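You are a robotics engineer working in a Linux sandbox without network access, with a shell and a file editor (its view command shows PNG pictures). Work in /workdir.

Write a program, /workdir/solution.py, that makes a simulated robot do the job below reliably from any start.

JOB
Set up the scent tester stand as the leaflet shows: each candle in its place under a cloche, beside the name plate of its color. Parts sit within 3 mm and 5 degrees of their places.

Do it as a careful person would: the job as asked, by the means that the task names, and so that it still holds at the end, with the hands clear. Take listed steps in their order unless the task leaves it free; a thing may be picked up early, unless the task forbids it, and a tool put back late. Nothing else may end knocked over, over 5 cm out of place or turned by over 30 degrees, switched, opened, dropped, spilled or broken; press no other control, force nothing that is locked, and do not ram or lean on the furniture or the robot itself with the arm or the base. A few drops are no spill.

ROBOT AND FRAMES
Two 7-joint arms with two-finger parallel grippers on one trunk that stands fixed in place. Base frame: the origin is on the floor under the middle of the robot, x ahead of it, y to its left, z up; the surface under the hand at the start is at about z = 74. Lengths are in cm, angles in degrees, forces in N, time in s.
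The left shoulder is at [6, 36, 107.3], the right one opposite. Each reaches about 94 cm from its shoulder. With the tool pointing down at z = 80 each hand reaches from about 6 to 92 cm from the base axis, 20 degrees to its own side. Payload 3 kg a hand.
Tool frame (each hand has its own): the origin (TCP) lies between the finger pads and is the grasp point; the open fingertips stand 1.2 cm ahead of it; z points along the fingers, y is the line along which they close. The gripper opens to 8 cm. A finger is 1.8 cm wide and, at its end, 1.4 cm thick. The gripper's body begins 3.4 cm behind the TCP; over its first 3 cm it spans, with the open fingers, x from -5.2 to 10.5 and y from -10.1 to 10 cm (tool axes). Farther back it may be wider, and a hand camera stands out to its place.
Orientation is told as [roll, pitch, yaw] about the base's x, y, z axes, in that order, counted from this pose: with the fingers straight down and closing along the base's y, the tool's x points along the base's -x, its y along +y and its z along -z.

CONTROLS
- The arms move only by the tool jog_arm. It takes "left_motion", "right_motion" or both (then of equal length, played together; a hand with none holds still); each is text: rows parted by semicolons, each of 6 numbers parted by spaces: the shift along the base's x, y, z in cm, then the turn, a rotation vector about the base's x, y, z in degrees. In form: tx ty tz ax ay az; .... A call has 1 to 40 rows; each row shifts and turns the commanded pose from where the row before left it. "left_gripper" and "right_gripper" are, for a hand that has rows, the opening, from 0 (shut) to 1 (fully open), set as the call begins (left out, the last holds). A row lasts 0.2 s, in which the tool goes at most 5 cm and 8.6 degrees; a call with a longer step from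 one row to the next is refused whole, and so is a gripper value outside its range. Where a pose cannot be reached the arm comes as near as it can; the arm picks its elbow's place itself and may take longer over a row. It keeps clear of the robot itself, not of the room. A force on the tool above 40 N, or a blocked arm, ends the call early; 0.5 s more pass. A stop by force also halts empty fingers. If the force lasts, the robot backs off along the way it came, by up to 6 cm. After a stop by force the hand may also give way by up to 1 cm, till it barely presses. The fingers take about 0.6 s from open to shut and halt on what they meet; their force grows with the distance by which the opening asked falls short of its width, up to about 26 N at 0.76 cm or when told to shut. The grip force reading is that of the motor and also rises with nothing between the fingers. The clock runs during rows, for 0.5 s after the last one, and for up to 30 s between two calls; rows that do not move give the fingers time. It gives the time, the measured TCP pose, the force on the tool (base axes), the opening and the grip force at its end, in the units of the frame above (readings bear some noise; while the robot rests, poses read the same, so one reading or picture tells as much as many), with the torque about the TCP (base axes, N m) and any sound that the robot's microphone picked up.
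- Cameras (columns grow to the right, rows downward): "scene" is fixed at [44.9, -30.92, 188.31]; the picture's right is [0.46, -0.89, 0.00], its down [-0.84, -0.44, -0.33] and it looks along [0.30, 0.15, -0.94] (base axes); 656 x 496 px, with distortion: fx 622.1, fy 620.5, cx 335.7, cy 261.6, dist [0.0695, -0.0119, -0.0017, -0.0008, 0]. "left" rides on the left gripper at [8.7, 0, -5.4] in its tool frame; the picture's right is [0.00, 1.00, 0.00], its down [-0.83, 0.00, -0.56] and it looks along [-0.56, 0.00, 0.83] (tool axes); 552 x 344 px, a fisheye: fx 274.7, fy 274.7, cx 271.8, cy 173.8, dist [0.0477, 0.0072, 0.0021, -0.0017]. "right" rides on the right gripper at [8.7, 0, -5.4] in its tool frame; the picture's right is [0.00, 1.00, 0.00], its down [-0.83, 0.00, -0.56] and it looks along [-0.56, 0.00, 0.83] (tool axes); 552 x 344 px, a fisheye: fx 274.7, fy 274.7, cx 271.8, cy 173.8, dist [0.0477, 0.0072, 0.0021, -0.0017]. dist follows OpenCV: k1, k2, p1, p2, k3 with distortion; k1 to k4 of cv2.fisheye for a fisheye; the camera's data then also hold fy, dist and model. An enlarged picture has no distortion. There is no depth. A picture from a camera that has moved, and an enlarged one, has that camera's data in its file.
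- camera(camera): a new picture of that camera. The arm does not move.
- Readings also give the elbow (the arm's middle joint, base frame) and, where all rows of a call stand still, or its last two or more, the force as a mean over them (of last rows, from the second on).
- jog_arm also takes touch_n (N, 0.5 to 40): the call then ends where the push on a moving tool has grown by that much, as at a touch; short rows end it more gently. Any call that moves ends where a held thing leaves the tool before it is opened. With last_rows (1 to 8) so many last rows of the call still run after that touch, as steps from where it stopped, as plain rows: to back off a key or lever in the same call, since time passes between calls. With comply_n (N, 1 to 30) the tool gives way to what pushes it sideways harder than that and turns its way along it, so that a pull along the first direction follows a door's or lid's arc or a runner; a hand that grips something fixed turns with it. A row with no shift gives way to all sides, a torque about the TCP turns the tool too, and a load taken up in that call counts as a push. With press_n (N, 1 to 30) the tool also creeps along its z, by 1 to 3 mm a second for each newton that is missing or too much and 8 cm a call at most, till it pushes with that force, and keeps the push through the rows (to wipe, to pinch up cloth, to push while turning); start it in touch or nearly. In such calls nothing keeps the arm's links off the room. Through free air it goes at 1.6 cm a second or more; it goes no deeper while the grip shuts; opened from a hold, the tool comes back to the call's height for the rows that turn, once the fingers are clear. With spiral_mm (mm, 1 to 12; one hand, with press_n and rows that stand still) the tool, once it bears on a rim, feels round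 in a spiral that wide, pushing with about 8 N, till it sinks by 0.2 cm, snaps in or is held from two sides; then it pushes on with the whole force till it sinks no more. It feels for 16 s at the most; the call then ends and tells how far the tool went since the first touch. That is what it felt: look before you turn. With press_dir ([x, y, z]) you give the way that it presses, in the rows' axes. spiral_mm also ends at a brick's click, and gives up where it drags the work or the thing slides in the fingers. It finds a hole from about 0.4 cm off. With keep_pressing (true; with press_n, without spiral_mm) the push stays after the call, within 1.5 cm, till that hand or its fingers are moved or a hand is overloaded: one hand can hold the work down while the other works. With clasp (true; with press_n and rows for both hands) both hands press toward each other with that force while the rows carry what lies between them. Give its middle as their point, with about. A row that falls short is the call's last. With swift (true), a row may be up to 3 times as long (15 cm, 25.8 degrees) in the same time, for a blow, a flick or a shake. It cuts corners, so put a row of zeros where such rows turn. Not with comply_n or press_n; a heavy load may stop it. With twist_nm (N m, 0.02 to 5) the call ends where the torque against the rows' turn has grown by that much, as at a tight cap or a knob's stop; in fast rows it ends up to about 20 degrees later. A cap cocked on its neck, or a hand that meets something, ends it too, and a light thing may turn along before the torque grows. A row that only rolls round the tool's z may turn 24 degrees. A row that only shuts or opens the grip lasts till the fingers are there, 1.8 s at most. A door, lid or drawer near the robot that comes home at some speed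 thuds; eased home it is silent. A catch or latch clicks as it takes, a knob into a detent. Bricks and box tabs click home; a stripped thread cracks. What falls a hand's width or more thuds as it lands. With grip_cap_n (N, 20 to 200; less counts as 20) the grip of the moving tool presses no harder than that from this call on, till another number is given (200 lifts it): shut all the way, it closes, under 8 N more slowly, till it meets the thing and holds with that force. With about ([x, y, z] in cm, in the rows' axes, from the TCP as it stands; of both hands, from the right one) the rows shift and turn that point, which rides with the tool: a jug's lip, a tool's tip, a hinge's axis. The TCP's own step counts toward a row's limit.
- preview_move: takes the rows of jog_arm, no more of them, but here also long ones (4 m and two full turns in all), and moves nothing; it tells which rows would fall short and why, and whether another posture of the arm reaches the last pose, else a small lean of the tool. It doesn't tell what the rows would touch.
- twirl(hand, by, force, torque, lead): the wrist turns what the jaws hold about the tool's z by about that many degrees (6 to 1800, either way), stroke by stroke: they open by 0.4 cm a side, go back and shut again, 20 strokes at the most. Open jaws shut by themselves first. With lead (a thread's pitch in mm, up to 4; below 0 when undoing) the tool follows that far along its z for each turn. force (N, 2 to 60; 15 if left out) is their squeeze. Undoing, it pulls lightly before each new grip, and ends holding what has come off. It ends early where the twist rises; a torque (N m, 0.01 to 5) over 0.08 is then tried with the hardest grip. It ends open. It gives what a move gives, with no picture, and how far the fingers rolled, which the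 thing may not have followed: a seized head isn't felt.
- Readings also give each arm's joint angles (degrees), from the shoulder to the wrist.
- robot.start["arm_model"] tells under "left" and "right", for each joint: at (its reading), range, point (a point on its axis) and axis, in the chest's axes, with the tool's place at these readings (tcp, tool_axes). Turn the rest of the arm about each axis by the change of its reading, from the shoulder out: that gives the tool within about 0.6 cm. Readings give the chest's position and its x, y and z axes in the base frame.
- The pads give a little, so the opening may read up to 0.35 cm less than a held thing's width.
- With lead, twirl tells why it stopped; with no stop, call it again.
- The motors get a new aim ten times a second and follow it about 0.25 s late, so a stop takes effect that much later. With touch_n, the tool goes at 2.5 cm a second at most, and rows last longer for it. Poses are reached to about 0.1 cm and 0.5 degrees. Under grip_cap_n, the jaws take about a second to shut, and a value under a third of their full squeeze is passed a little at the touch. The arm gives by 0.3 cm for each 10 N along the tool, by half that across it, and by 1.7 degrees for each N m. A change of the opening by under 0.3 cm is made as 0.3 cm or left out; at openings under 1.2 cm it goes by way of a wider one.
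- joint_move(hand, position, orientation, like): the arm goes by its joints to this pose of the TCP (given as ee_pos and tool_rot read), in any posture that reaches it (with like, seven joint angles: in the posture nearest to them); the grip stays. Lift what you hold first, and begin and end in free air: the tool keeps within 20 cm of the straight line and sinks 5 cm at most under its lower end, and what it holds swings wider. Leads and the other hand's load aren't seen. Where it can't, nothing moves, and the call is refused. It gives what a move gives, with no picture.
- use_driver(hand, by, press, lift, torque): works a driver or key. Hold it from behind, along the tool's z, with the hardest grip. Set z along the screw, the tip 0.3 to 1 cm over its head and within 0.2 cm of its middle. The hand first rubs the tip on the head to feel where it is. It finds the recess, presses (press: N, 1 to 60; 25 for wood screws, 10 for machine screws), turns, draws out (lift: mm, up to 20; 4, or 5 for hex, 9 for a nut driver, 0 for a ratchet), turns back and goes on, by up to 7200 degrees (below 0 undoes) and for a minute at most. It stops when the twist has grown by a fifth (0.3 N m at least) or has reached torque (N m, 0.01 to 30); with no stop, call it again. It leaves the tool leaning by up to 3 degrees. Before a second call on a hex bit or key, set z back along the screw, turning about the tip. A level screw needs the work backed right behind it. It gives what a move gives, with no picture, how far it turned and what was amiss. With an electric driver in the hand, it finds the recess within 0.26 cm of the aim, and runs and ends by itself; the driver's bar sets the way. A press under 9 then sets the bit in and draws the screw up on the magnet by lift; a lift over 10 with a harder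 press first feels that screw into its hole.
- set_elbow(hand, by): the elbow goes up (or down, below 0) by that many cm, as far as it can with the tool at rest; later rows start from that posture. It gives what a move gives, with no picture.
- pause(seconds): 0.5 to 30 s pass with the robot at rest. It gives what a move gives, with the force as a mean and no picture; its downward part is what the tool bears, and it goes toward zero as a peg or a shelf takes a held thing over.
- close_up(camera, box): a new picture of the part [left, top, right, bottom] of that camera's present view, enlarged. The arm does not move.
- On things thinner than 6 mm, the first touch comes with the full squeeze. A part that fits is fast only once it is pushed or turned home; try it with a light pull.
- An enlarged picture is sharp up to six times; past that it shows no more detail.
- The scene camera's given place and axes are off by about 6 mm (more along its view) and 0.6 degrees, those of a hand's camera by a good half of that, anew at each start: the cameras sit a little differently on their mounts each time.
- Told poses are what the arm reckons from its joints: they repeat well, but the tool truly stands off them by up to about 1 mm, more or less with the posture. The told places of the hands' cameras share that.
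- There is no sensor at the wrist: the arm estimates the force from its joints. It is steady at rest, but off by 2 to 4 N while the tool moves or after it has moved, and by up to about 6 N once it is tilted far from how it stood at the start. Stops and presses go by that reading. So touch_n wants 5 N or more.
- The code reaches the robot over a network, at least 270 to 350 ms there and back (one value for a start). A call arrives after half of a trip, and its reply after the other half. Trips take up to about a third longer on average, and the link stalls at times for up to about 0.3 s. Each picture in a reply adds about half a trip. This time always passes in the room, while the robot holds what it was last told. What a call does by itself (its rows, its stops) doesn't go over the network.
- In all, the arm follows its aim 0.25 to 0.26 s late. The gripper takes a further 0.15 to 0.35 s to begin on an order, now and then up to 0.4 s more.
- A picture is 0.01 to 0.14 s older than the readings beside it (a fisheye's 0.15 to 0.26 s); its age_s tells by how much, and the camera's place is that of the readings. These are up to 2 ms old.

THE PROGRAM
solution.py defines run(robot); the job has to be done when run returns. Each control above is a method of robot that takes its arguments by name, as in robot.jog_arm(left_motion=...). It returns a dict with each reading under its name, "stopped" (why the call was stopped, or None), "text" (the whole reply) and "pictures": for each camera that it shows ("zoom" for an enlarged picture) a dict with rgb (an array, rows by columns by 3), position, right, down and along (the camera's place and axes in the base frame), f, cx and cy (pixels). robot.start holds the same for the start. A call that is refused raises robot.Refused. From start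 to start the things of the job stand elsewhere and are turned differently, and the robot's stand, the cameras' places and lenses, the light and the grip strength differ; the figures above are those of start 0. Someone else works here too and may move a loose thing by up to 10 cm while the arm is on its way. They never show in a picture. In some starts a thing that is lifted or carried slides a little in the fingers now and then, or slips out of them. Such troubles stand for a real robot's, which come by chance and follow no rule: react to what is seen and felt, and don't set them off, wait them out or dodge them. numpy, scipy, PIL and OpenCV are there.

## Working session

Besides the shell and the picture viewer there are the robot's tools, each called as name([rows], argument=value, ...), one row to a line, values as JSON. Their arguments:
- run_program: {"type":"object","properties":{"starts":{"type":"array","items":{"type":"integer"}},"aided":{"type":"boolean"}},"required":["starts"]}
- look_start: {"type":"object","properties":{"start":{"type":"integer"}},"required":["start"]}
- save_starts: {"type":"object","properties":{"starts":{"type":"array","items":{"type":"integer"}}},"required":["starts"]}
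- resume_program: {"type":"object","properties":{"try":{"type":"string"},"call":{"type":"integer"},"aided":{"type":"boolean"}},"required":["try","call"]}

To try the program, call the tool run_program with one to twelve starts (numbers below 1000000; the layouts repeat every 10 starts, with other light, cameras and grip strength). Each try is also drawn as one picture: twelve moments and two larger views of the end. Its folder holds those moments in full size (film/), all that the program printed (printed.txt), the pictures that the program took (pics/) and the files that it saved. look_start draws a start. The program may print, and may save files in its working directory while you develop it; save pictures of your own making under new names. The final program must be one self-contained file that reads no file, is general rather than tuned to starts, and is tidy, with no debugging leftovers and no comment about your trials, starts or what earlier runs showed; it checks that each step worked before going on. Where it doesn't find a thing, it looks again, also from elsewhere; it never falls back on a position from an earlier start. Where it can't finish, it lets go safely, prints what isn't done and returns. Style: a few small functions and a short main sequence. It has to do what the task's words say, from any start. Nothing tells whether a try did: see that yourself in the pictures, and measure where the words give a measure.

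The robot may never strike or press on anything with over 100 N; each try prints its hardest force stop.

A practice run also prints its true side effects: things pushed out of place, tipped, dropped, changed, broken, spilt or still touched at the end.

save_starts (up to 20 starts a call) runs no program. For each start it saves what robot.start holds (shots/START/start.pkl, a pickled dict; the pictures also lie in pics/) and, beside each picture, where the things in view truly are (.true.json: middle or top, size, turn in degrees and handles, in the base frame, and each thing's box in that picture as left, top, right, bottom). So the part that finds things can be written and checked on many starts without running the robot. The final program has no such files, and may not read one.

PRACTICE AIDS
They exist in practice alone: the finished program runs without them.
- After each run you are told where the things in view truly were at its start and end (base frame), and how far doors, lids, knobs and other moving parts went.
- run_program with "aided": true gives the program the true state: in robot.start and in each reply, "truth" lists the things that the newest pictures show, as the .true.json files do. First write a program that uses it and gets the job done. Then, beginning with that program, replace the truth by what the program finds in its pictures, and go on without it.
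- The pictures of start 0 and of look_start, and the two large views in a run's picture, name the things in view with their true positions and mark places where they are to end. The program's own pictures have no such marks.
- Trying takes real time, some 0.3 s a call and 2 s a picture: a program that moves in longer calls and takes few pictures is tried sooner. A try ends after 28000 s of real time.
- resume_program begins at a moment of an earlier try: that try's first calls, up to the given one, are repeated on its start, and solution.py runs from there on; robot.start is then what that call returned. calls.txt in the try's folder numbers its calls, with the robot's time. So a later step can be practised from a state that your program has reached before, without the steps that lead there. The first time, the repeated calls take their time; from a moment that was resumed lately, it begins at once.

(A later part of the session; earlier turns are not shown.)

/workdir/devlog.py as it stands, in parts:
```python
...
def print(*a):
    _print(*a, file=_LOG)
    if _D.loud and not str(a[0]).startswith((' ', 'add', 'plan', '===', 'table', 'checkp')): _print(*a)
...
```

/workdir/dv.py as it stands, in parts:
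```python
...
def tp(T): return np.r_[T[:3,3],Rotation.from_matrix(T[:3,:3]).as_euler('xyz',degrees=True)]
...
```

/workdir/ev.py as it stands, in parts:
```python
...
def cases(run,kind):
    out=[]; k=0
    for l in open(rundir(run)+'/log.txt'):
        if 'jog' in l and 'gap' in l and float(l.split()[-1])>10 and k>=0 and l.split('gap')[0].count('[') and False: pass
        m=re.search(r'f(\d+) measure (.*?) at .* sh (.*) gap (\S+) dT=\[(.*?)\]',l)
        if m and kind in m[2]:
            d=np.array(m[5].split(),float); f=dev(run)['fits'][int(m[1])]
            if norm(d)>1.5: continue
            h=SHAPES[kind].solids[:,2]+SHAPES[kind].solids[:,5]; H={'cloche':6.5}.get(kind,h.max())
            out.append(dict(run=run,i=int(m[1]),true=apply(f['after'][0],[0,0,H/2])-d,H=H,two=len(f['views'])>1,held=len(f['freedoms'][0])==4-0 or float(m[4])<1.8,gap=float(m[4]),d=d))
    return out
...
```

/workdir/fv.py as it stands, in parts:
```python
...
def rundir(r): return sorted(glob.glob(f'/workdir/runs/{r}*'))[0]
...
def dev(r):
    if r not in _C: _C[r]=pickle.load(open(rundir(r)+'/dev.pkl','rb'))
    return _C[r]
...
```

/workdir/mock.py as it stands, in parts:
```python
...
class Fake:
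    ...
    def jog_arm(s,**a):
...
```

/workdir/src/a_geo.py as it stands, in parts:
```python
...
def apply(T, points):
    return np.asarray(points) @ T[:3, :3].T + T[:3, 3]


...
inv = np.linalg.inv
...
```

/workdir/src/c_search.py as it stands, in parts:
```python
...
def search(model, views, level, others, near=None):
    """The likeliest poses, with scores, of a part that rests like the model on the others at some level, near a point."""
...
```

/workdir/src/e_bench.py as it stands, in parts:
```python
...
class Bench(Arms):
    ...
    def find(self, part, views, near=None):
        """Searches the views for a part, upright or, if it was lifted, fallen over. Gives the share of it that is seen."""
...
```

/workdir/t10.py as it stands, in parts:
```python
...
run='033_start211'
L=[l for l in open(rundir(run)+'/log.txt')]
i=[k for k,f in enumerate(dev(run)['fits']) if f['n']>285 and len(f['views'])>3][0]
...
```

View /workdir/tmp/a.png

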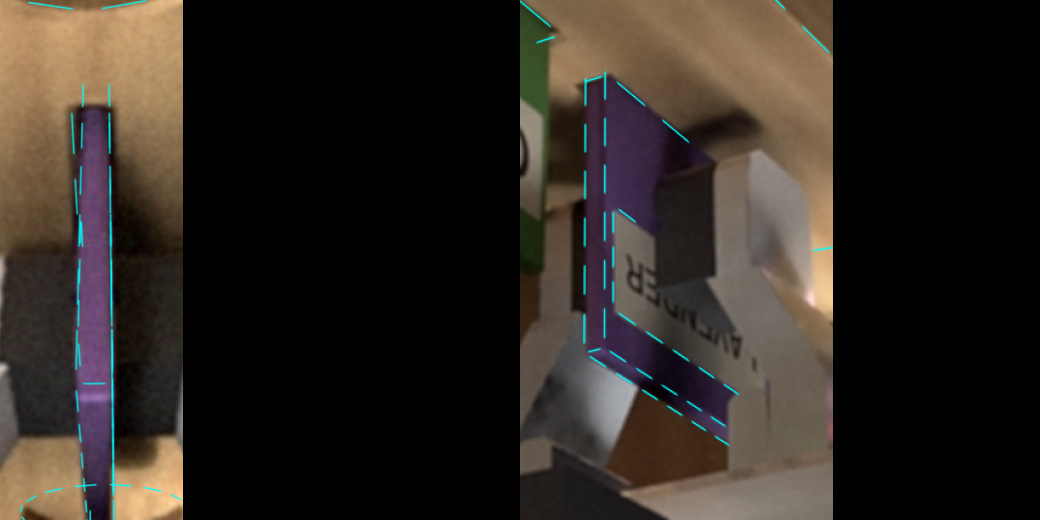

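```bash
cd /workdir; cat > t15.py <<'E'
from fv import *
import re
r=sys.argv[1]; name=sys.argv[2]
L=[re.sub(r' +',' ',l).replace('[ ','[') for l in open(rundir(r)+'/log.txt')]; n=0; stop=False
for l in L:
    if 'STOP' in l: stop=True
    m=re.search(r'f(\d+) measure '+name,l)
    if m:
        f=dev(r)['fits'][int(m[1])]
        if len(f['parts'])==3 and (stop or 'all' in sys.argv):
            P,B,T=f['after']; rel=inv(T)@P; d=re.search(r'dT=\[(.*?)\]',l); d=np.array(d[1].split(),float) if d else np.zeros(3)
            print(m[1],'rel',tp(rel).round(2),'tier',tp(T)[[0,1,2,5]].round(2),'true plate',(apply(P,[0,0,2])-d).round(2),l[l.find('gap'):].split()[1]); n+=1
        stop=False
        if n>=int(sys.argv[3]): break
E
python t15.py 036_start232 'green plate' 3; python t15.py 036_start232 'purple plate' 14;echo; python t15.py 036_start239 'purple plate' 40 | sed -n '1,4p;20,30p'; echo; python t15.py 036_start236 'purple plate' 4;  python t15.py 036_start231 'purple plate' 4
```

```text
109 rel [-2.9   0.07  0.89  0.26 -0.37  0.02] tier [ 64.09  -9.59  78.46 -89.38] true plate [64.  -6.8 81.4] 0.32
112 rel [-2.87  0.07  1.   -0.    0.09 -0.21] tier [ 64.05  -9.55  78.47 -89.46] true plate [64.  -6.9 81.5] 0.32
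115 rel [-2.84  0.07  1.04 -0.02  0.34  0.08] tier [ 64.    -9.59  78.48 -89.54] true plate [64.  -6.9 81.6] 0.32
118 rel [-2.89  0.06  0.95 -0.03 -0.34  0.2 ] tier [ 63.99  -9.59  78.47 -89.53] true plate [64.  -6.9 81.5] 0.32
140 rel [-2.85  0.09  0.99  0.19  0.11  0.08] tier [ 63.97  -9.56  78.48 -89.52] true plate [64.  -6.9 81.5] 0.32
143 rel [-2.87  0.08  0.99  0.06 -0.14 -0.1 ] tier [ 63.93  -9.57  78.47 -89.52] true plate [63.9 -6.9 81.5] 0.32
146 rel [-2.81  0.04  1.08  0.36  0.85  0.02] tier [ 63.93  -9.6   78.48 -89.47] true plate [63.9 -7.  81.6] 0.32
149 rel [-2.7   0.02  1.14 -0.    0.46  0.05] tier [ 63.91  -9.56  78.49 -89.45] true plate [63.8 -7.1 81.7] 0.32
171 rel [-2.79  0.03  0.96  0.24 -0.39  0.34] tier [ 63.9   -9.54  78.48 -89.51] true plate [63.9 -6.8 81.5] 0.32
174 rel [-2.84  0.08  1.    0.06 -0.34 -0.07] tier [ 63.9   -9.59  78.47 -89.45] true plate [63.9 -6.9 81.5] 0.32
177 rel [-2.74  0.04  1.12 -0.2  -0.53  0.01] tier [ 63.89  -9.58  78.47 -89.44] true plate [63.9 -7.  81.6] 0.32
180 rel [-2.73  0.04  1.13 -0.05 -0.05 -0.01] tier [ 63.89  -9.58  78.48 -89.46] true plate [63.8 -7.  81.6] 0.32
202 rel [-2.85  0.08  0.97  0.05  0.11  0.25] tier [ 63.91  -9.58  78.48 -89.48] true plate [63.9 -6.9 81.5] 0.32
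205 rel [-2.82  0.07  1.03  0.05 -0.08 -0.08] tier [ 63.9   -9.58  78.48 -89.51] true plate [63.9 -6.9 81.5] 0.32

127 rel [-2.79 -0.04  1.16 -0.05  0.51 -0.07] tier [ 63.86 -14.46  78.52 -89.78] true plate [ 63.8 -11.9  81.7] 0.3
130 rel [-2.96  0.05  0.8   0.2  -1.51 -0.05] tier [ 63.83 -14.59  78.51 -89.94] true plate [ 63.8 -11.8  81.3] 0.3
133 rel [-2.88  0.08  0.99  0.2   0.04  0.08] tier [ 63.86 -14.56  78.52 -89.91] true plate [ 63.9 -11.9  81.5] 0.3
136 rel [-2.85  0.04  1.    0.12 -0.33  0.15] tier [ 63.81 -14.58  78.53 -89.83] true plate [ 63.8 -11.9  81.5] 0.3
265 rel [-2.81  0.07  1.08  0.11  0.12  0.15] tier [ 63.7  -14.58  78.51 -89.65] true plate [ 63.7 -12.   81.6] 0.3
286 rel [-2.74  0.06  1.12  0.43 -0.06 -0.18] tier [ 63.69 -14.57  78.52 -89.66] true plate [ 63.7 -12.1  81.7] 0.3
289 rel [-2.69 -0.01  1.14 -0.01  0.22  0.29] tier [ 63.69 -14.56  78.53 -89.66] true plate [ 63.6 -12.1  81.7] 0.3
292 rel [-2.8   0.07  1.09  0.24  0.34 -0.13] tier [ 63.72 -14.56  78.53 -89.73] true plate [ 63.7 -12.   81.6] 0.3
295 rel [-2.86  0.11  1.03  0.36 -0.17  0.21] tier [ 63.71 -14.57  78.51 -89.74] true plate [ 63.7 -11.9  81.6] 0.3
317 rel [-2.81 -0.03  0.48  0.21  0.14  0.02] tier [ 63.75 -14.45  78.49 -89.68] true plate [ 63.7 -11.8  80.9] 0.25

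122 rel [-2.97  0.05  1.13  0.26  1.12 -0.11] tier [ 63.95  -9.18  78.51 -90.16] true plate [64.  -6.4 81.6] 0.31
125 rel [-2.87  0.01  0.46  0.57  0.13  0.27] tier [ 63.96  -9.2   78.5  -90.29] true plate [64.  -6.4 81. ] 0.31
108 rel [-2.81  0.05  0.97  0.24  0.2  -0.03] tier [ 64.08  -9.96  78.46 -89.83] true plate [64.2 -7.3 81.5] 0.29
111 rel [-2.86  0.05  0.92  0.11  0.4  -0.28] tier [ 64.09  -9.95  78.47 -89.77] true plate [64.2 -7.3 81.4] 0.29
114 rel [-2.65  0.04  0.93 -0.06 -1.4  -0.12] tier [ 64.08  -9.91  78.48 -89.71] true plate [64.2 -7.3 81.4] 0.29
117 rel [-2.75  0.04  0.41  0.19  0.22 -0.11] tier [ 64.09  -9.93  78.48 -89.74] true plate [64.2 -7.2 80.9] 0.29
```

```bash
cd /workdir; cat > solution.py <<'E'
import numpy as np
def run(robot):
    def show(tag, r):
        t = robot.camera(camera='right')['truth']; t = t['things'] if isinstance(t, dict) else t
        print(tag, r['left_ee_pos'], r['left_contact_force'], r['left_finger_gap'], r['stopped'], [(x['centre'], x['tilt']) for x in t if 'purple name' in x['name'] or 'base' in x['name']])
        print('   ', [l for l in r['text'].split('\n') if not l.startswith(('left_', 'right_', 'chest', 't:'))][:3])
    show('start', robot.start)
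    for k in range(2):
        r = robot.jog_arm(left_motion='0 0 0 0 0 0;0 0 0 0 0 0', press_n=10, spiral_mm=4, press_dir=[0, 0, -1]); show(f'spiral t={r["t"]}', r)
    z = r['left_ee_pos'][2]
    for dy in (-0.25, 0.45, 0.25):
        robot.jog_arm(left_motion=';'.join(['0 0 0.3 0 0 0'] * 4 + [f'0 {dy} 0 0 0 0', '0 0 0 0 0 0']))
        r = robot.jog_arm(left_motion=';'.join(['0 0 -0.15 0 0 0'] * 12), touch_n=8); show(f'down {dy}', r)
        r = robot.jog_arm(left_motion='0 0 0 0 0 0;0 0 0 0 0 0', press_n=10, spiral_mm=4, press_dir=[0, 0, -1]); show(f'spiral t={r["t"]}', r)
E
```

```text
(no output)
```

resume_program(try="runs/036_start232", call=236, aided=true)

```text
start 232: the program ran to its end; ended at 773 s after 20 calls; force stops 0; side effects: bar card is still touched; bar shelf is still touched; picture: runs/037_start232/film.png
truly, at the start (base frame, cm): walnut stand base middle [75.5, -9.4, 74.8], turned -85.0 degrees; stepped side middle [75.4, -44.3, 83.5], turned -90.0 degrees; stepped side middle [75.4, -50.7, 83.5], turned -90.0 degrees; tester tier middle [76.5, 25.4, 74.6], turned 3.0 degrees; tester tier middle [75.3, 40.9, 74.6], turned 29.0 degrees; header board middle [90.9, -9.0, 76.9], turned -90.0 degrees; purple tester candle middle [73.4, 15.4, 75.2], turned -103.0 degrees; glass cloche middle [59.0, -25.2, 77.2], turned 2.0 degrees; purple name plate middle [79.3, 10.5, 76.6], turned -90.0 degrees; green tester candle middle [62.7, 14.9, 75.2], turned -103.0 degrees; glass cloche middle [61.7, -37.4, 77.2], turned 156.0 degrees; green name plate middle [84.5, 10.5, 76.6], turned -90.0 degrees; yellow tester candle middle [72.1, 9.4, 75.2], turned 7.0 degrees; glass cloche middle [86.5, -28.9, 77.2], turned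 -87.0 degrees; yellow name plate middle [79.3, 17.1, 76.6], turned -90.0 degrees; pink tester candle middle [56.5, 7.8, 75.2], turned 91.0 degrees
truly, at the end (base frame, cm): walnut stand base middle [66.9, -8.2, 74.8], turned -88.0 degrees; stepped side middle [68.6, 3.7, 83.5], turned -88.0 degrees; stepped side middle [69.5, -20.3, 83.5], turned -88.0 degrees; tester tier middle [64.0, -8.5, 79.1], turned -88.0 degrees; tester tier middle [70.7, -8.2, 83.9], turned -87.0 degrees; header board middle [75.5, -8.1, 91.7], turned -88.0 degrees; purple tester candle middle [73.4, 15.4, 75.2], turned -103.0 degrees; glass cloche middle [71.0, -33.4, 77.2], turned -12.0 degrees; purple name plate middle [63.9, -5.7, 80.9], turned -87.0 degrees; green tester candle middle [62.7, 14.9, 75.2], turned -103.0 degrees; glass cloche middle [61.7, -37.4, 77.2], turned 156.0 degrees; green name plate middle [64.0, -11.2, 80.9], turned -88.0 degrees; yellow tester candle middle [72.1, 9.4, 75.2], turned 7.0 degrees; glass cloche middle [86.5, -28.9, 77.2], turned -87.0 degrees; yellow name plate middle [79.3, 17.1, 76.6], turned -90.0 degrees; pink tester candle middle [56.5, 7.8, 75.2], turned 91.0 degrees
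.05, -6.43, 81.13] [-4.9, -4.9, 10.4] 0.32 None [([66.8, -9.4, 74.8], 0), ([64.0, -6.3, 81.0], 0)]
    ["left joints allow a turn about the tool's z of: [180.0, -200.0]", 'the left tool went since the first touch: [0.02, 0.53, 0.01]']
down -0.25 [64.19, -6.34, 81.21] [-3.1, -1.2, 3.1] 0.32 stopped in row 7 (left hand): the force on the tool changed by as much as was asked; the commanded pose now lies on the row's line, as far along as the tool got [([66.9, -9.2, 74.8], 0), ([64.2, -6.2, 81.0], 1)]
    ["left joints allow a turn about the tool's z of: [170.0, -200.0]", "stopped in row 7 (left hand): the force on the tool changed by as much as was asked; the commanded pose now lies on the row's line, as far along as the tool got"]
spiral t=725.6 [64.2, -6.37, 81.07] [2.5, 2.6, 8.9] 0.32 None [([67.2, -8.7, 74.8], 0), ([64.2, -6.2, 80.9], 1)]
    ["left joints allow a turn about the tool's z of: [180.0, -200.0]", 'the left tool went since the first touch: [-0.01, -0.02, -0.05]']
down 0.45 [63.98, -6.03, 81.58] [2.8, -0.6, 0.2] 0.32 stopped in row 6 (left hand): the force on the tool changed by as much as was asked; the commanded pose now lies on the row's line, as far along as the tool got [([67.0, -8.7, 74.8], 0), ([63.9, -5.9, 81.4], 1)]
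    ["left joints allow a turn about the tool's z of: [180.0, -200.0]", "stopped in row 6 (left hand): the force on the tool changed by as much as was asked; the commanded pose now lies on the row's line, as far along as the tool got"]
spiral t=748.9 [63.96, -6.15, 81.09] [-2.6, 2.1, 12.5] 0.32 None [([66.8, -8.4, 74.8], 0), ([63.9, -6.0, 80.9], 1)]
    ["left joints allow a turn about the tool's z of: [180.0, -190.0]", 'the left tool went since the first touch: [-0.05, -0.11, 0.02]']
down 0.25 [63.93, -5.92, 81.1] [-0.1, -0.8, 1.2] 0.32 stopped in row 8 (left hand): the force on the tool changed by as much as was asked; the commanded pose now lies on the row's line, as far along as the tool got [([66.8, -8.4, 74.8], 0), ([63.9, -5.8, 81.0], 0)]
    ["left joints allow a turn about the tool's z of: [180.0, -200.0]", "stopped in row 8 (left hand): the force on the tool changed by as much as was asked; the commanded pose now lies on the row's line, as far along as the tool got"]
spiral t=772.0 [63.9, -5.91, 81.07] [5.2, -0.3, 7.8] 0.32 None [([66.9, -8.2, 74.8], 0), ([63.9, -5.7, 80.9], 1)]
    ["left joints allow a turn about the tool's z of: [180.0, -190.0]", 'the left tool went since the first touch: [-0.06, 0.02, 0.02]']
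```

```bash
cd /workdir && wc -l src/*.py && cat build.py
```

```text
  247 src/a_geo.py
  128 src/b_fit.py
   99 src/c_search.py
  154 src/d_arm.py
  256 src/e_bench.py
  118 src/f_plan.py
  320 src/g_job.py
 1322 total
"""build.py [final] | [stop=N] [resume=RUNDIR:STEP]  (STEP = number of steps done)"""
import sys,glob,pickle,base64
a=dict(x.split('=') for x in sys.argv[1:] if '=' in x)
s=''.join(open(f).read() for f in sorted(glob.glob('/workdir/src/*.py')))
if 'final' not in sys.argv:
    s+=open('/workdir/devlog.py').read()+f"_STOP={a.get('stop',999)}\n"
    if 'resume' in a:
        r,k=a['resume'].split(':'); d=glob.glob(f'/workdir/runs/{r}*')[0]; ck=pickle.load(open(d+'/dev.pkl','rb'))['ck'][:int(k)]
        s+=f"_RESUME=_pk.loads(_b64.b64decode({base64.b64encode(pickle.dumps(ck))!r}))\n"; print(d,'call',ck[-1]['n'])
    else: s+="_RESUME=None\n"
    if 'extra' in a: s+=open(a['extra']).read()
open('/workdir/solution.py','w').write(s); compile(s,'s','exec')
```

```bash
cd /workdir && cat src/a_geo.py src/b_fit.py
```

```text
"""Sets up the scent tester stand with two arms and their hand cameras. Lengths in cm, angles in degrees."""
from collections import namedtuple
from contextlib import suppress
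from functools import lru_cache
from itertools import islice, product

import cv2
import numpy as np
from scipy.spatial.transform import Rotation

# ---------------------------------------------------------------- poses

HANDS = ("left", "right")
UP = np.array([0.0, 0.0, 1.0])
DOWN = np.diag([-1.0, 1.0, -1.0])  # the tool's axes with its fingers straight down


def rot(axes, angles):
    return Rotation.from_euler(axes, angles, degrees=True).as_matrix()


def pose(place=(0, 0, 0), axes=np.eye(3)):
    T = np.eye(4)
    T[:3, :3], T[:3, 3] = axes, place
    return T


def flat(x, y, z, yaw=0.0):
    return pose((x, y, z), rot("z", yaw))


def twist(step):
    """The pose for a shift and a rotation vector."""
    return pose(step[:3], Rotation.from_rotvec(step[3:], degrees=True).as_matrix())


def shifted(T, by):
    return pose(T[:3, 3] + by, T[:3, :3])


def above(T, height):
    return shifted(T, height * UP)


def about(point, axis, angle):
    return pose(point) @ pose(axes=rot(axis, angle)) @ pose(-np.array(point))


def between(A, B):
    """Shift and rotation vector, in base axes, that take pose A to pose B."""
    return np.r_[B[:3, 3] - A[:3, 3], Rotation.from_matrix(B[:3, :3] @ A[:3, :3].T).as_rotvec(degrees=True)]


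def moved(T, step):
    return pose(T[:3, 3] + step[:3], twist(step)[:3, :3] @ T[:3, :3])


def apply(T, points):
    return np.asarray(points) @ T[:3, :3].T + T[:3, 3]


def yaw_of(T):
    return np.degrees(np.arctan2(T[1, 0], T[0, 0]))


def norm(v):
    return np.linalg.norm(v, axis=-1)


def unit(v):
    return v / (norm(v)[..., None] + 1e-12)


inv = np.linalg.inv

# ---------------------------------------------------------------- the kit
# A part's origin is the middle of its foot; seen from the stand's front, x runs right, y back and z up.
# A solid is a row: middle, half sizes, 1 if it is an upright cylinder.


def block(x, y, z):
    lo, hi = np.transpose([x, y, z])
    return np.r_[(lo + hi) / 2, (hi - lo) / 2, 0]


def drum(radius, z):
    return np.r_[0, 0, np.mean(z), radius, radius, (z[1] - z[0]) / 2, 1]


def loop(points):
    return list(zip(points, np.roll(points, -1, axis=0)))


def oblong(x, y, z, dx, dy):
    return np.array([(x + a * dx / 2, y + b * dy / 2, z) for a, b in ((-1, -1), (1, -1), (1, 1), (-1, 1))])


def ring(x, y, z, radius, n=20):
    a = np.arange(n) * 2 * np.pi / n
    radius *= 1 + (np.pi / n) ** 2 / 3
    return np.c_[x + radius * np.cos(a), y + radius * np.sin(a), np.full(n, z)]


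def prism(outline, by):
    outline = np.array(outline, float)
    return loop(outline) + loop(outline + by) + list(zip(outline, outline + by))


def lathe(profile):
    """Points and normals of the surface that a profile of (radius, height) sweeps about z."""
    (r, z), (dr, dz) = ((profile[1:] + profile[:-1]) / 2).T, unit(np.diff(profile, axis=0)).T
    out = unit(ring(0, 0, 0, 1, 72))[:, None]
    return [(a[:, None] * out + b[:, None] * UP).reshape(-1, 3) for a, b in ((r, z), (dz, -dr))]


def arc(z, radius, rise, first, last):
    a = np.radians(np.linspace(first, last, 28))
    return np.c_[radius * np.cos(a), z + rise * np.sin(a)]


class Shape:
    """Solids, which hide things and are kept clear of, and edges and round faces, which are fitted to pictures."""

    def __init__(self, solids, lines=(), profile=(), piece=1.2, faint=0.05):
        self.solids, self.faint = np.array(solids), faint
        self.skin = lathe(np.reshape(profile, (-1, 2)))
        self.pieces = []
        for a, b in lines:
            cuts = np.linspace(a, b, int(np.ceil(norm(b - a) / piece)) + 1)
            self.pieces += zip(cuts[:-1], cuts[1:])
        self.pieces = np.reshape(self.pieces, (-1, 2, 3))


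def slab(dx, dy, dz, marks=(), piece=1.2):
    lines = prism(oblong(0, 0, 0, dx, dy), (0, 0, dz)) + [line for mark in marks for line in loop(mark)]
    return Shape([block((-dx / 2, dx / 2), (-dy / 2, dy / 2), (0, dz))], lines, piece=piece)


def pot(radius, height, rings):
    lines = [line for r, z in [(radius, 0), (radius, height), *rings] for line in loop(ring(0, 0, z, r))]
    return Shape([drum(radius, (0, height))], lines, np.linspace((radius, 0), (radius, height), 8))


GROOVE = np.array([12.0, 2.2, 0.5])  # where the right side's foot stands in the base
WELL = np.array([0.0, -8.6, 0.6])  # where the cup stands in the base
LEDGE = (0, -10.1, 1.6)  # where the base has room for the header to wait
STEPS = ((0, -5.0, 4.0), (0, 1.72, 8.8))  # where the tiers lie on a side
NOTCH = (0, 6.6, 14.9)  # where the header's foot is on a side
SLOT = np.array([2.8, 0, 0.4])  # where the right plate stands in a tier
DISH = np.array([8.3, 0, 0.6])  # where the right candle stands in a tier

SIDE_OUTLINE = [(-8, 0), (-8, 4), (-6.07, 4), (-6.07, 5.4), (-3.95, 5.4), (-3.95, 4), (-1.44, 4), (-1.44, 8.8),
                (0.67, 8.8), (0.67, 10.2), (2.78, 10.2), (2.78, 8.8), (5.1, 8.8), (5.1, 18), (6.2, 18),
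                (6.2, 16.3), (7, 16.3), (7, 18), (8, 18), (8, 0)]
HEADER_OUTLINE = [(-13.5, 4.6), (-13.5, 0), (-12.5, 0), (-12.5, 1.4), (-11.5, 1.4), (-11.5, 0), (11.5, 0), (11.5, 1.4),
                  (12.5, 1.4), (12.5, 0), (13.5, 0), (13.5, 4.6)]
LABEL = [(-2, 1.95), (2, 1.95), (2, 3.4), (-2, 3.4)]
SHAPES = {
    "base": slab(28, 22.4, 1.6, [oblong(x, GROOVE[1], 1.6, 1, 16.1) for x in (-12, 12)]
                 + [ring(0, WELL[1], 1.6, 1.9)], piece=2.0),
    "side": Shape([block((-0.45, 0.45), y, (0, z)) for y, z in (
        ((-8, 8), 4), ((-6.07, -3.95), 5.4), ((-1.44, 8), 8.8), ((0.67, 2.78), 10.2), ((5.1, 8), 16.3),
        ((5.1, 6.2), 18), ((7, 8), 18))], prism([(-0.45, y, z) for y, z in SIDE_OUTLINE], (0.9, 0, 0))),
    "tier": slab(27, 5.8, 1.2, [mark for s in (-1, 1) for mark in (
        oblong(12 * s, 0, 1.2, 1, 2.3), oblong(SLOT[0] * s, 0, 1.2, 4.5, 0.44), ring(DISH[0] * s, 0, 1.2, 2, 16))]),
    "header": Shape(slab(27, 0.6, 4.6).solids, prism([(x, -0.3, z) for x, z in HEADER_OUTLINE], (0, 0.6, 0))),
    "plate": slab(4.4, 0.3, 4, [np.insert(LABEL, 1, y, axis=1) for y in (-0.15, 0.15)], piece=0.7),
    "candle": pot(1.9, 2.4, [(1.83, 2.4), (1.9, 0.72), (1.9, 1.92)]),
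    "cup": pot(1.8, 3, [(1.53, 3)]),
    "cloche": Shape([drum(2.45, (0, 3.8)), drum(2, (3.8, 4.4)), drum(1.3, (4.4, 4.85)), drum(0.77, (4.85, 6.55))],
                    loop(ring(0, 0, 0, 2.3, 24)),
                    np.r_[np.linspace((2.41, 0), (2.41, 2.8), 9), arc(3.08, 2.41, 1.72, 0, 80),
                          arc(5.85, 0.76, 0.76, -55, 90)], faint=0.03),
    "side rack": slab(10, 18, 1.4),
    "plate rack": slab(12.6, 7.6, 1.2),
    "header rack": slab(28.4, 3.2, 1.6),
    "table": Shape([block((-99, 99), (-99, 99), (-9, 0))]),
}
LYING = {  # how these lie once they have fallen over, with their top toward +y; the cloche rests on its knob
    "plate": pose((0, -2, 0.15), rot("x", -90)), "candle": pose((0, -1.2, 1.9), rot("x", -90)),
    "cloche": pose((0, -2.87, 3.55), rot("x", -118))}


def lies(T):
    return T[2, 2] < 0.7


def resting(kind, T):
    return LYING[kind] if lies(T) else np.eye(4)


def posture(kind, T):
    return f"lying {kind}" if lies(T) else kind


class Part:
    def __init__(self, kind, T=None, colour=None, shape=None):
        self.kind, self.T, self.colour = kind, T, colour
        self.shape = shape or SHAPES[kind]
        self.name = f"{colour} {kind}" if colour else kind
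        self.round = kind in ("candle", "cloche", "cup")
        self.clear = kind == "cloche"
        self.route = []  # where it was last lifted from, and where it was bound

    def points(self, T=None):
        return apply(self.T if T is None else T, np.r_[self.shape.pieces[:, 0], self.shape.skin[0][::41]])


class Solids:
    """The solids of some parts, as they stand."""

    def __init__(self, parts):
        rows = [(apply(p.T, s[:3]), p.T[:3, :3], s[3:6], s[6]) for p in parts for s in p.shape.solids]
        self.middle, self.axes, self.half, self.round = (np.array(column) for column in zip(*rows))

    def local(self, points):
        return (np.reshape(points, (1, -1, 3)) - self.middle[:, None]) @ self.axes

    def distances(self, points):
        """Signed distance from each solid to each point."""
        p = self.local(points)
        q = np.abs(p) - self.half[:, None]
        drums = self.round > 0
        q[drums, :, 0] = np.hypot(p[drums, :, 0], p[drums, :, 1]) - self.half[drums, :1]
        q[drums, :, 1] = -99
        return norm(np.maximum(q, 0)) + np.minimum(q.max(-1), 0)

    def distance(self, points):
        return self.distances(points).min(0)

    def room(self, balls):
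        """The room between each solid and some balls."""
        return (self.distances(balls[:, :3]) - balls[:, 3]).min(1)

    def hide(self, eye, points, shrink=0.03):
        """Which points lie behind a solid, seen from the eye."""
        start = self.local(eye)
        ray = self.local(points) - start + 1e-9
        half = self.half[:, None] - shrink
        a, b = (-half - start) / ray, (half - start) / ray
        enter, leave = np.minimum(a, b).max(-1), np.maximum(a, b).min(-1)
        square, lead = (ray[..., :2] ** 2).sum(-1), -(ray * start)[..., :2].sum(-1)
        root = np.sqrt(np.maximum(lead ** 2 - square * ((start[..., :2] ** 2).sum(-1) - half[..., 0] ** 2), 0))
        drums = self.round[:, None] > 0
        enter = np.where(drums, np.maximum(enter, (lead - root) / square), enter)
        leave = np.where(drums, np.minimum(leave, (lead + root) / square), leave)
        return ((0 < enter) & (enter < leave) & (enter < 1)).any(0)


# ---------------------------------------------------------------- fitting the kit's edges to pictures


class View:
    """A picture, the pose T of its camera, and the hands that may hide things in it."""

    def __init__(self, hand, picture, mount=np.eye(4), screens=()):
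        self.hand, self.lens, self.screens = hand, picture, list(screens)
        self.told = pose(picture["position"], np.transpose([picture[k] for k in ("right", "down", "along")]))
        self.T = self.told @ mount
        self.image = cv2.GaussianBlur(picture["rgb"].astype(np.float32), (0, 0), 0.8)

    def project(self, points):
        lens, p = self.lens, apply(inv(self.T), points)
        if lens.get("model") == "fisheye":
            r = norm(p[..., :2]) + 1e-9
            t = np.arctan2(r, p[..., 2])
            scale = t * np.polyval([*lens["dist"][::-1], 1], np.minimum(t * t, 1.7)) / r
        else:
            scale = 1 / np.maximum(p[..., 2], 1e-3)
        return p[..., :2] * scale[..., None] * [lens["f"], lens.get("fy", lens["f"])] + [lens["cx"], lens["cy"]]

    def holds(self, pixels, margin=3):
        return ((pixels > margin) & (pixels < np.array(self.image.shape[1::-1]) - 1 - margin)).all(-1)

    def sample(self, pixels, image=None):
        image = self.image if image is None else image
        rows = np.clip(pixels, -9, 9999).astype(np.float32).reshape(len(pixels), -1, 2)
        values = cv2.remap(image, rows, None, cv2.INTER_LINEAR, borderMode=cv2.BORDER_REPLICATE)
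        return values.reshape(pixels.shape[:-1] + image.shape[2:])


def outline(part, eye):
    """Short pieces of a part's edges, and of its round faces where they turn away from the eye."""
    points, normals = part.shape.skin
    rays = unit(points - apply(inv(part.T), eye))
    grazing = np.flatnonzero(np.abs((rays * normals).sum(-1)) < 0.06)
    grazing = grazing[np.unique(np.round(points[grazing] / 0.5), axis=0, return_index=True)[1]]
    along = 0.2 * np.cross(normals[grazing], rays[grazing])
    return apply(part.T, np.r_[part.shape.pieces, np.stack([points[grazing] - along, points[grazing] + along], 1)])


def insight(view, part, solids):
    """How firmly the edges that a view would show fix a part's place, as a matrix."""
    eye = view.T[:3, 3]
    pieces = outline(part, eye)
    middle = pieces.mean(1)
    shown = view.holds(view.project(middle)) & ~solids.hide(eye, middle)
    across = np.cross(pieces[:, 1] - pieces[:, 0], unit(middle - eye))[shown]
    return across.T @ unit(across)


def find_edges(view, part, solids, reach):
    """For each piece in sight: its middle, the direction across it, and the offsets and strengths of edges near it."""
    pieces = outline(part, view.T[:3, 3])
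    ends = view.project(pieces)
    shown = view.holds(ends).all(-1) & (norm(ends[:, 1] - ends[:, 0]) > 1.5)
    shown[shown] = ~solids.hide(view.T[:3, 3], pieces[shown].mean(1))
    if not shown.any():
        return np.zeros((0, 3)), np.zeros((0, 3)), np.zeros((0, PEAKS)), np.zeros((0, PEAKS))
    pieces, middle = pieces[shown], pieces[shown].mean(1)
    line = view.project(np.linspace(pieces[:, 0], pieces[:, 1], 9, axis=1)[:, 1:-1])
    normal = unit(line[:, -1] - line[:, 0]) @ [[0, 1], [-1, 0]]
    slope = ((view.project(middle[:, None] + 0.01 * np.eye(3)) - view.project(middle)[:, None]) * normal[:, None]).sum(-1)
    scale = 100 * norm(slope)[:, None]
    width = int(reach * np.median(scale)) + PEAKS
    steps = np.arange(-width, width + 1.0)
    profile = view.sample(line[:, :, None] + steps[:, None] * normal[:, None, None]).mean(1)
    change = norm((profile[:, 2:] - profile[:, :-2]) / (profile[:, 2:] + profile[:, :-2] + 30))
    before, here, after = change[:, :-2], change[:, 1:-1], change[:, 2:]
    offset = (steps[2:-2] + (after - before) / (2 * np.maximum(2 * here - before - after, 1e-9))) / scale
    strength = (here > before) * (here >= after) * here ** 2 / (here ** 2 + part.shape.faint ** 2)
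    best = np.argsort(-strength / (1 + (offset / reach) ** 2), axis=1)[:, :PEAKS]
    sharp = BLUR / (0.7 * BLUR + 0.35 / scale)
    return middle, sharp * unit(slope), sharp * np.take_along_axis(offset, best, 1), np.take_along_axis(strength, best, 1)


def best_step(J, offset, strength, so_far, reach, starts):
    """The step that brings most pieces onto edges, by narrowing robust least squares from several starts."""
    steps = np.random.default_rng(0).normal(size=(starts, J.shape[1])) * np.linspace(0, 1.5, starts)[:, None]
    for width in np.geomspace(max(reach / 5, BLUR), BLUR, 10):
        miss = offset - (steps @ J.T)[..., None]
        belief = strength * np.exp(-0.5 * np.minimum(miss / width, 9) ** 2)
        support = belief.sum(-1)
        weight = belief / (support[..., None] + 0.3) / width ** 2
        A = (J.T * weight.sum(-1)[:, None]) @ J + np.eye(J.shape[1])
        steps = np.linalg.solve(A, ((weight * offset).sum(-1) @ J - so_far)[..., None])[..., 0]
    best = np.argmax(np.log(support + 0.3).sum(-1) - 0.5 * norm(steps + so_far) ** 2)
    return steps[best], np.minimum(support[best], 1)


def fit(freedoms, parts, views, others=(), reach=1.0):
    """Moves parts and cameras till the parts' edges lie on those in the views. Gives the share that does, by part.

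    A freedom is (things, spread) for things that each move alike in their own axes, or (things, spread, pivot)
    for things that move as one. The spread says how far each shift and turn may be expected to go.
    """
    so_far = np.zeros(6 * len(freedoms))
    for reach, starts in ((reach, 100), (min(reach, 0.4), 1), (0.2, 1)):
        rows, owners = [], []
        for view in views:
            solids = Solids([part for part in parts if not part.clear] + [*others, *view.screens])
            for part in parts:
                middle, across, offset, strength = find_edges(view, part, solids, reach)
                J = np.zeros((len(middle), len(freedoms), 6))
                for k, (things, spread, *pivot) in enumerate(freedoms):
                    for thing in {part, view} & set(things):
                        T = pivot[0] if pivot else thing.T
                        turn = np.radians(np.cross(middle - T[:3, 3], across))
                        J[:, k] = np.c_[across @ T[:3, :3], turn @ T[:3, :3]] * spread * (1 if thing is part else -1)
                rows.append((J.reshape(len(J), len(so_far)), offset, strength))
                owners += [part] * len(J)
        if not owners:
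            return dict.fromkeys(parts, 0.0)
        step, support = best_step(*map(np.concatenate, zip(*rows)), so_far, reach, starts)
        so_far += step
        for (things, spread, *pivot), u in zip(freedoms, step.reshape(-1, 6)):
            for thing in things:
                T = pivot[0] if pivot else thing.T
                thing.T = T @ twist(u * spread) @ inv(T) @ thing.T
    owned = {part: support[[owner is part for owner in owners]] for part in parts}
    return {part: values.sum() / (len(values) + 4) for part, values in owned.items()}


PEAKS = 6  # edges kept for each piece
BLUR = 0.05  # how far off an edge a piece may lie and still count
```

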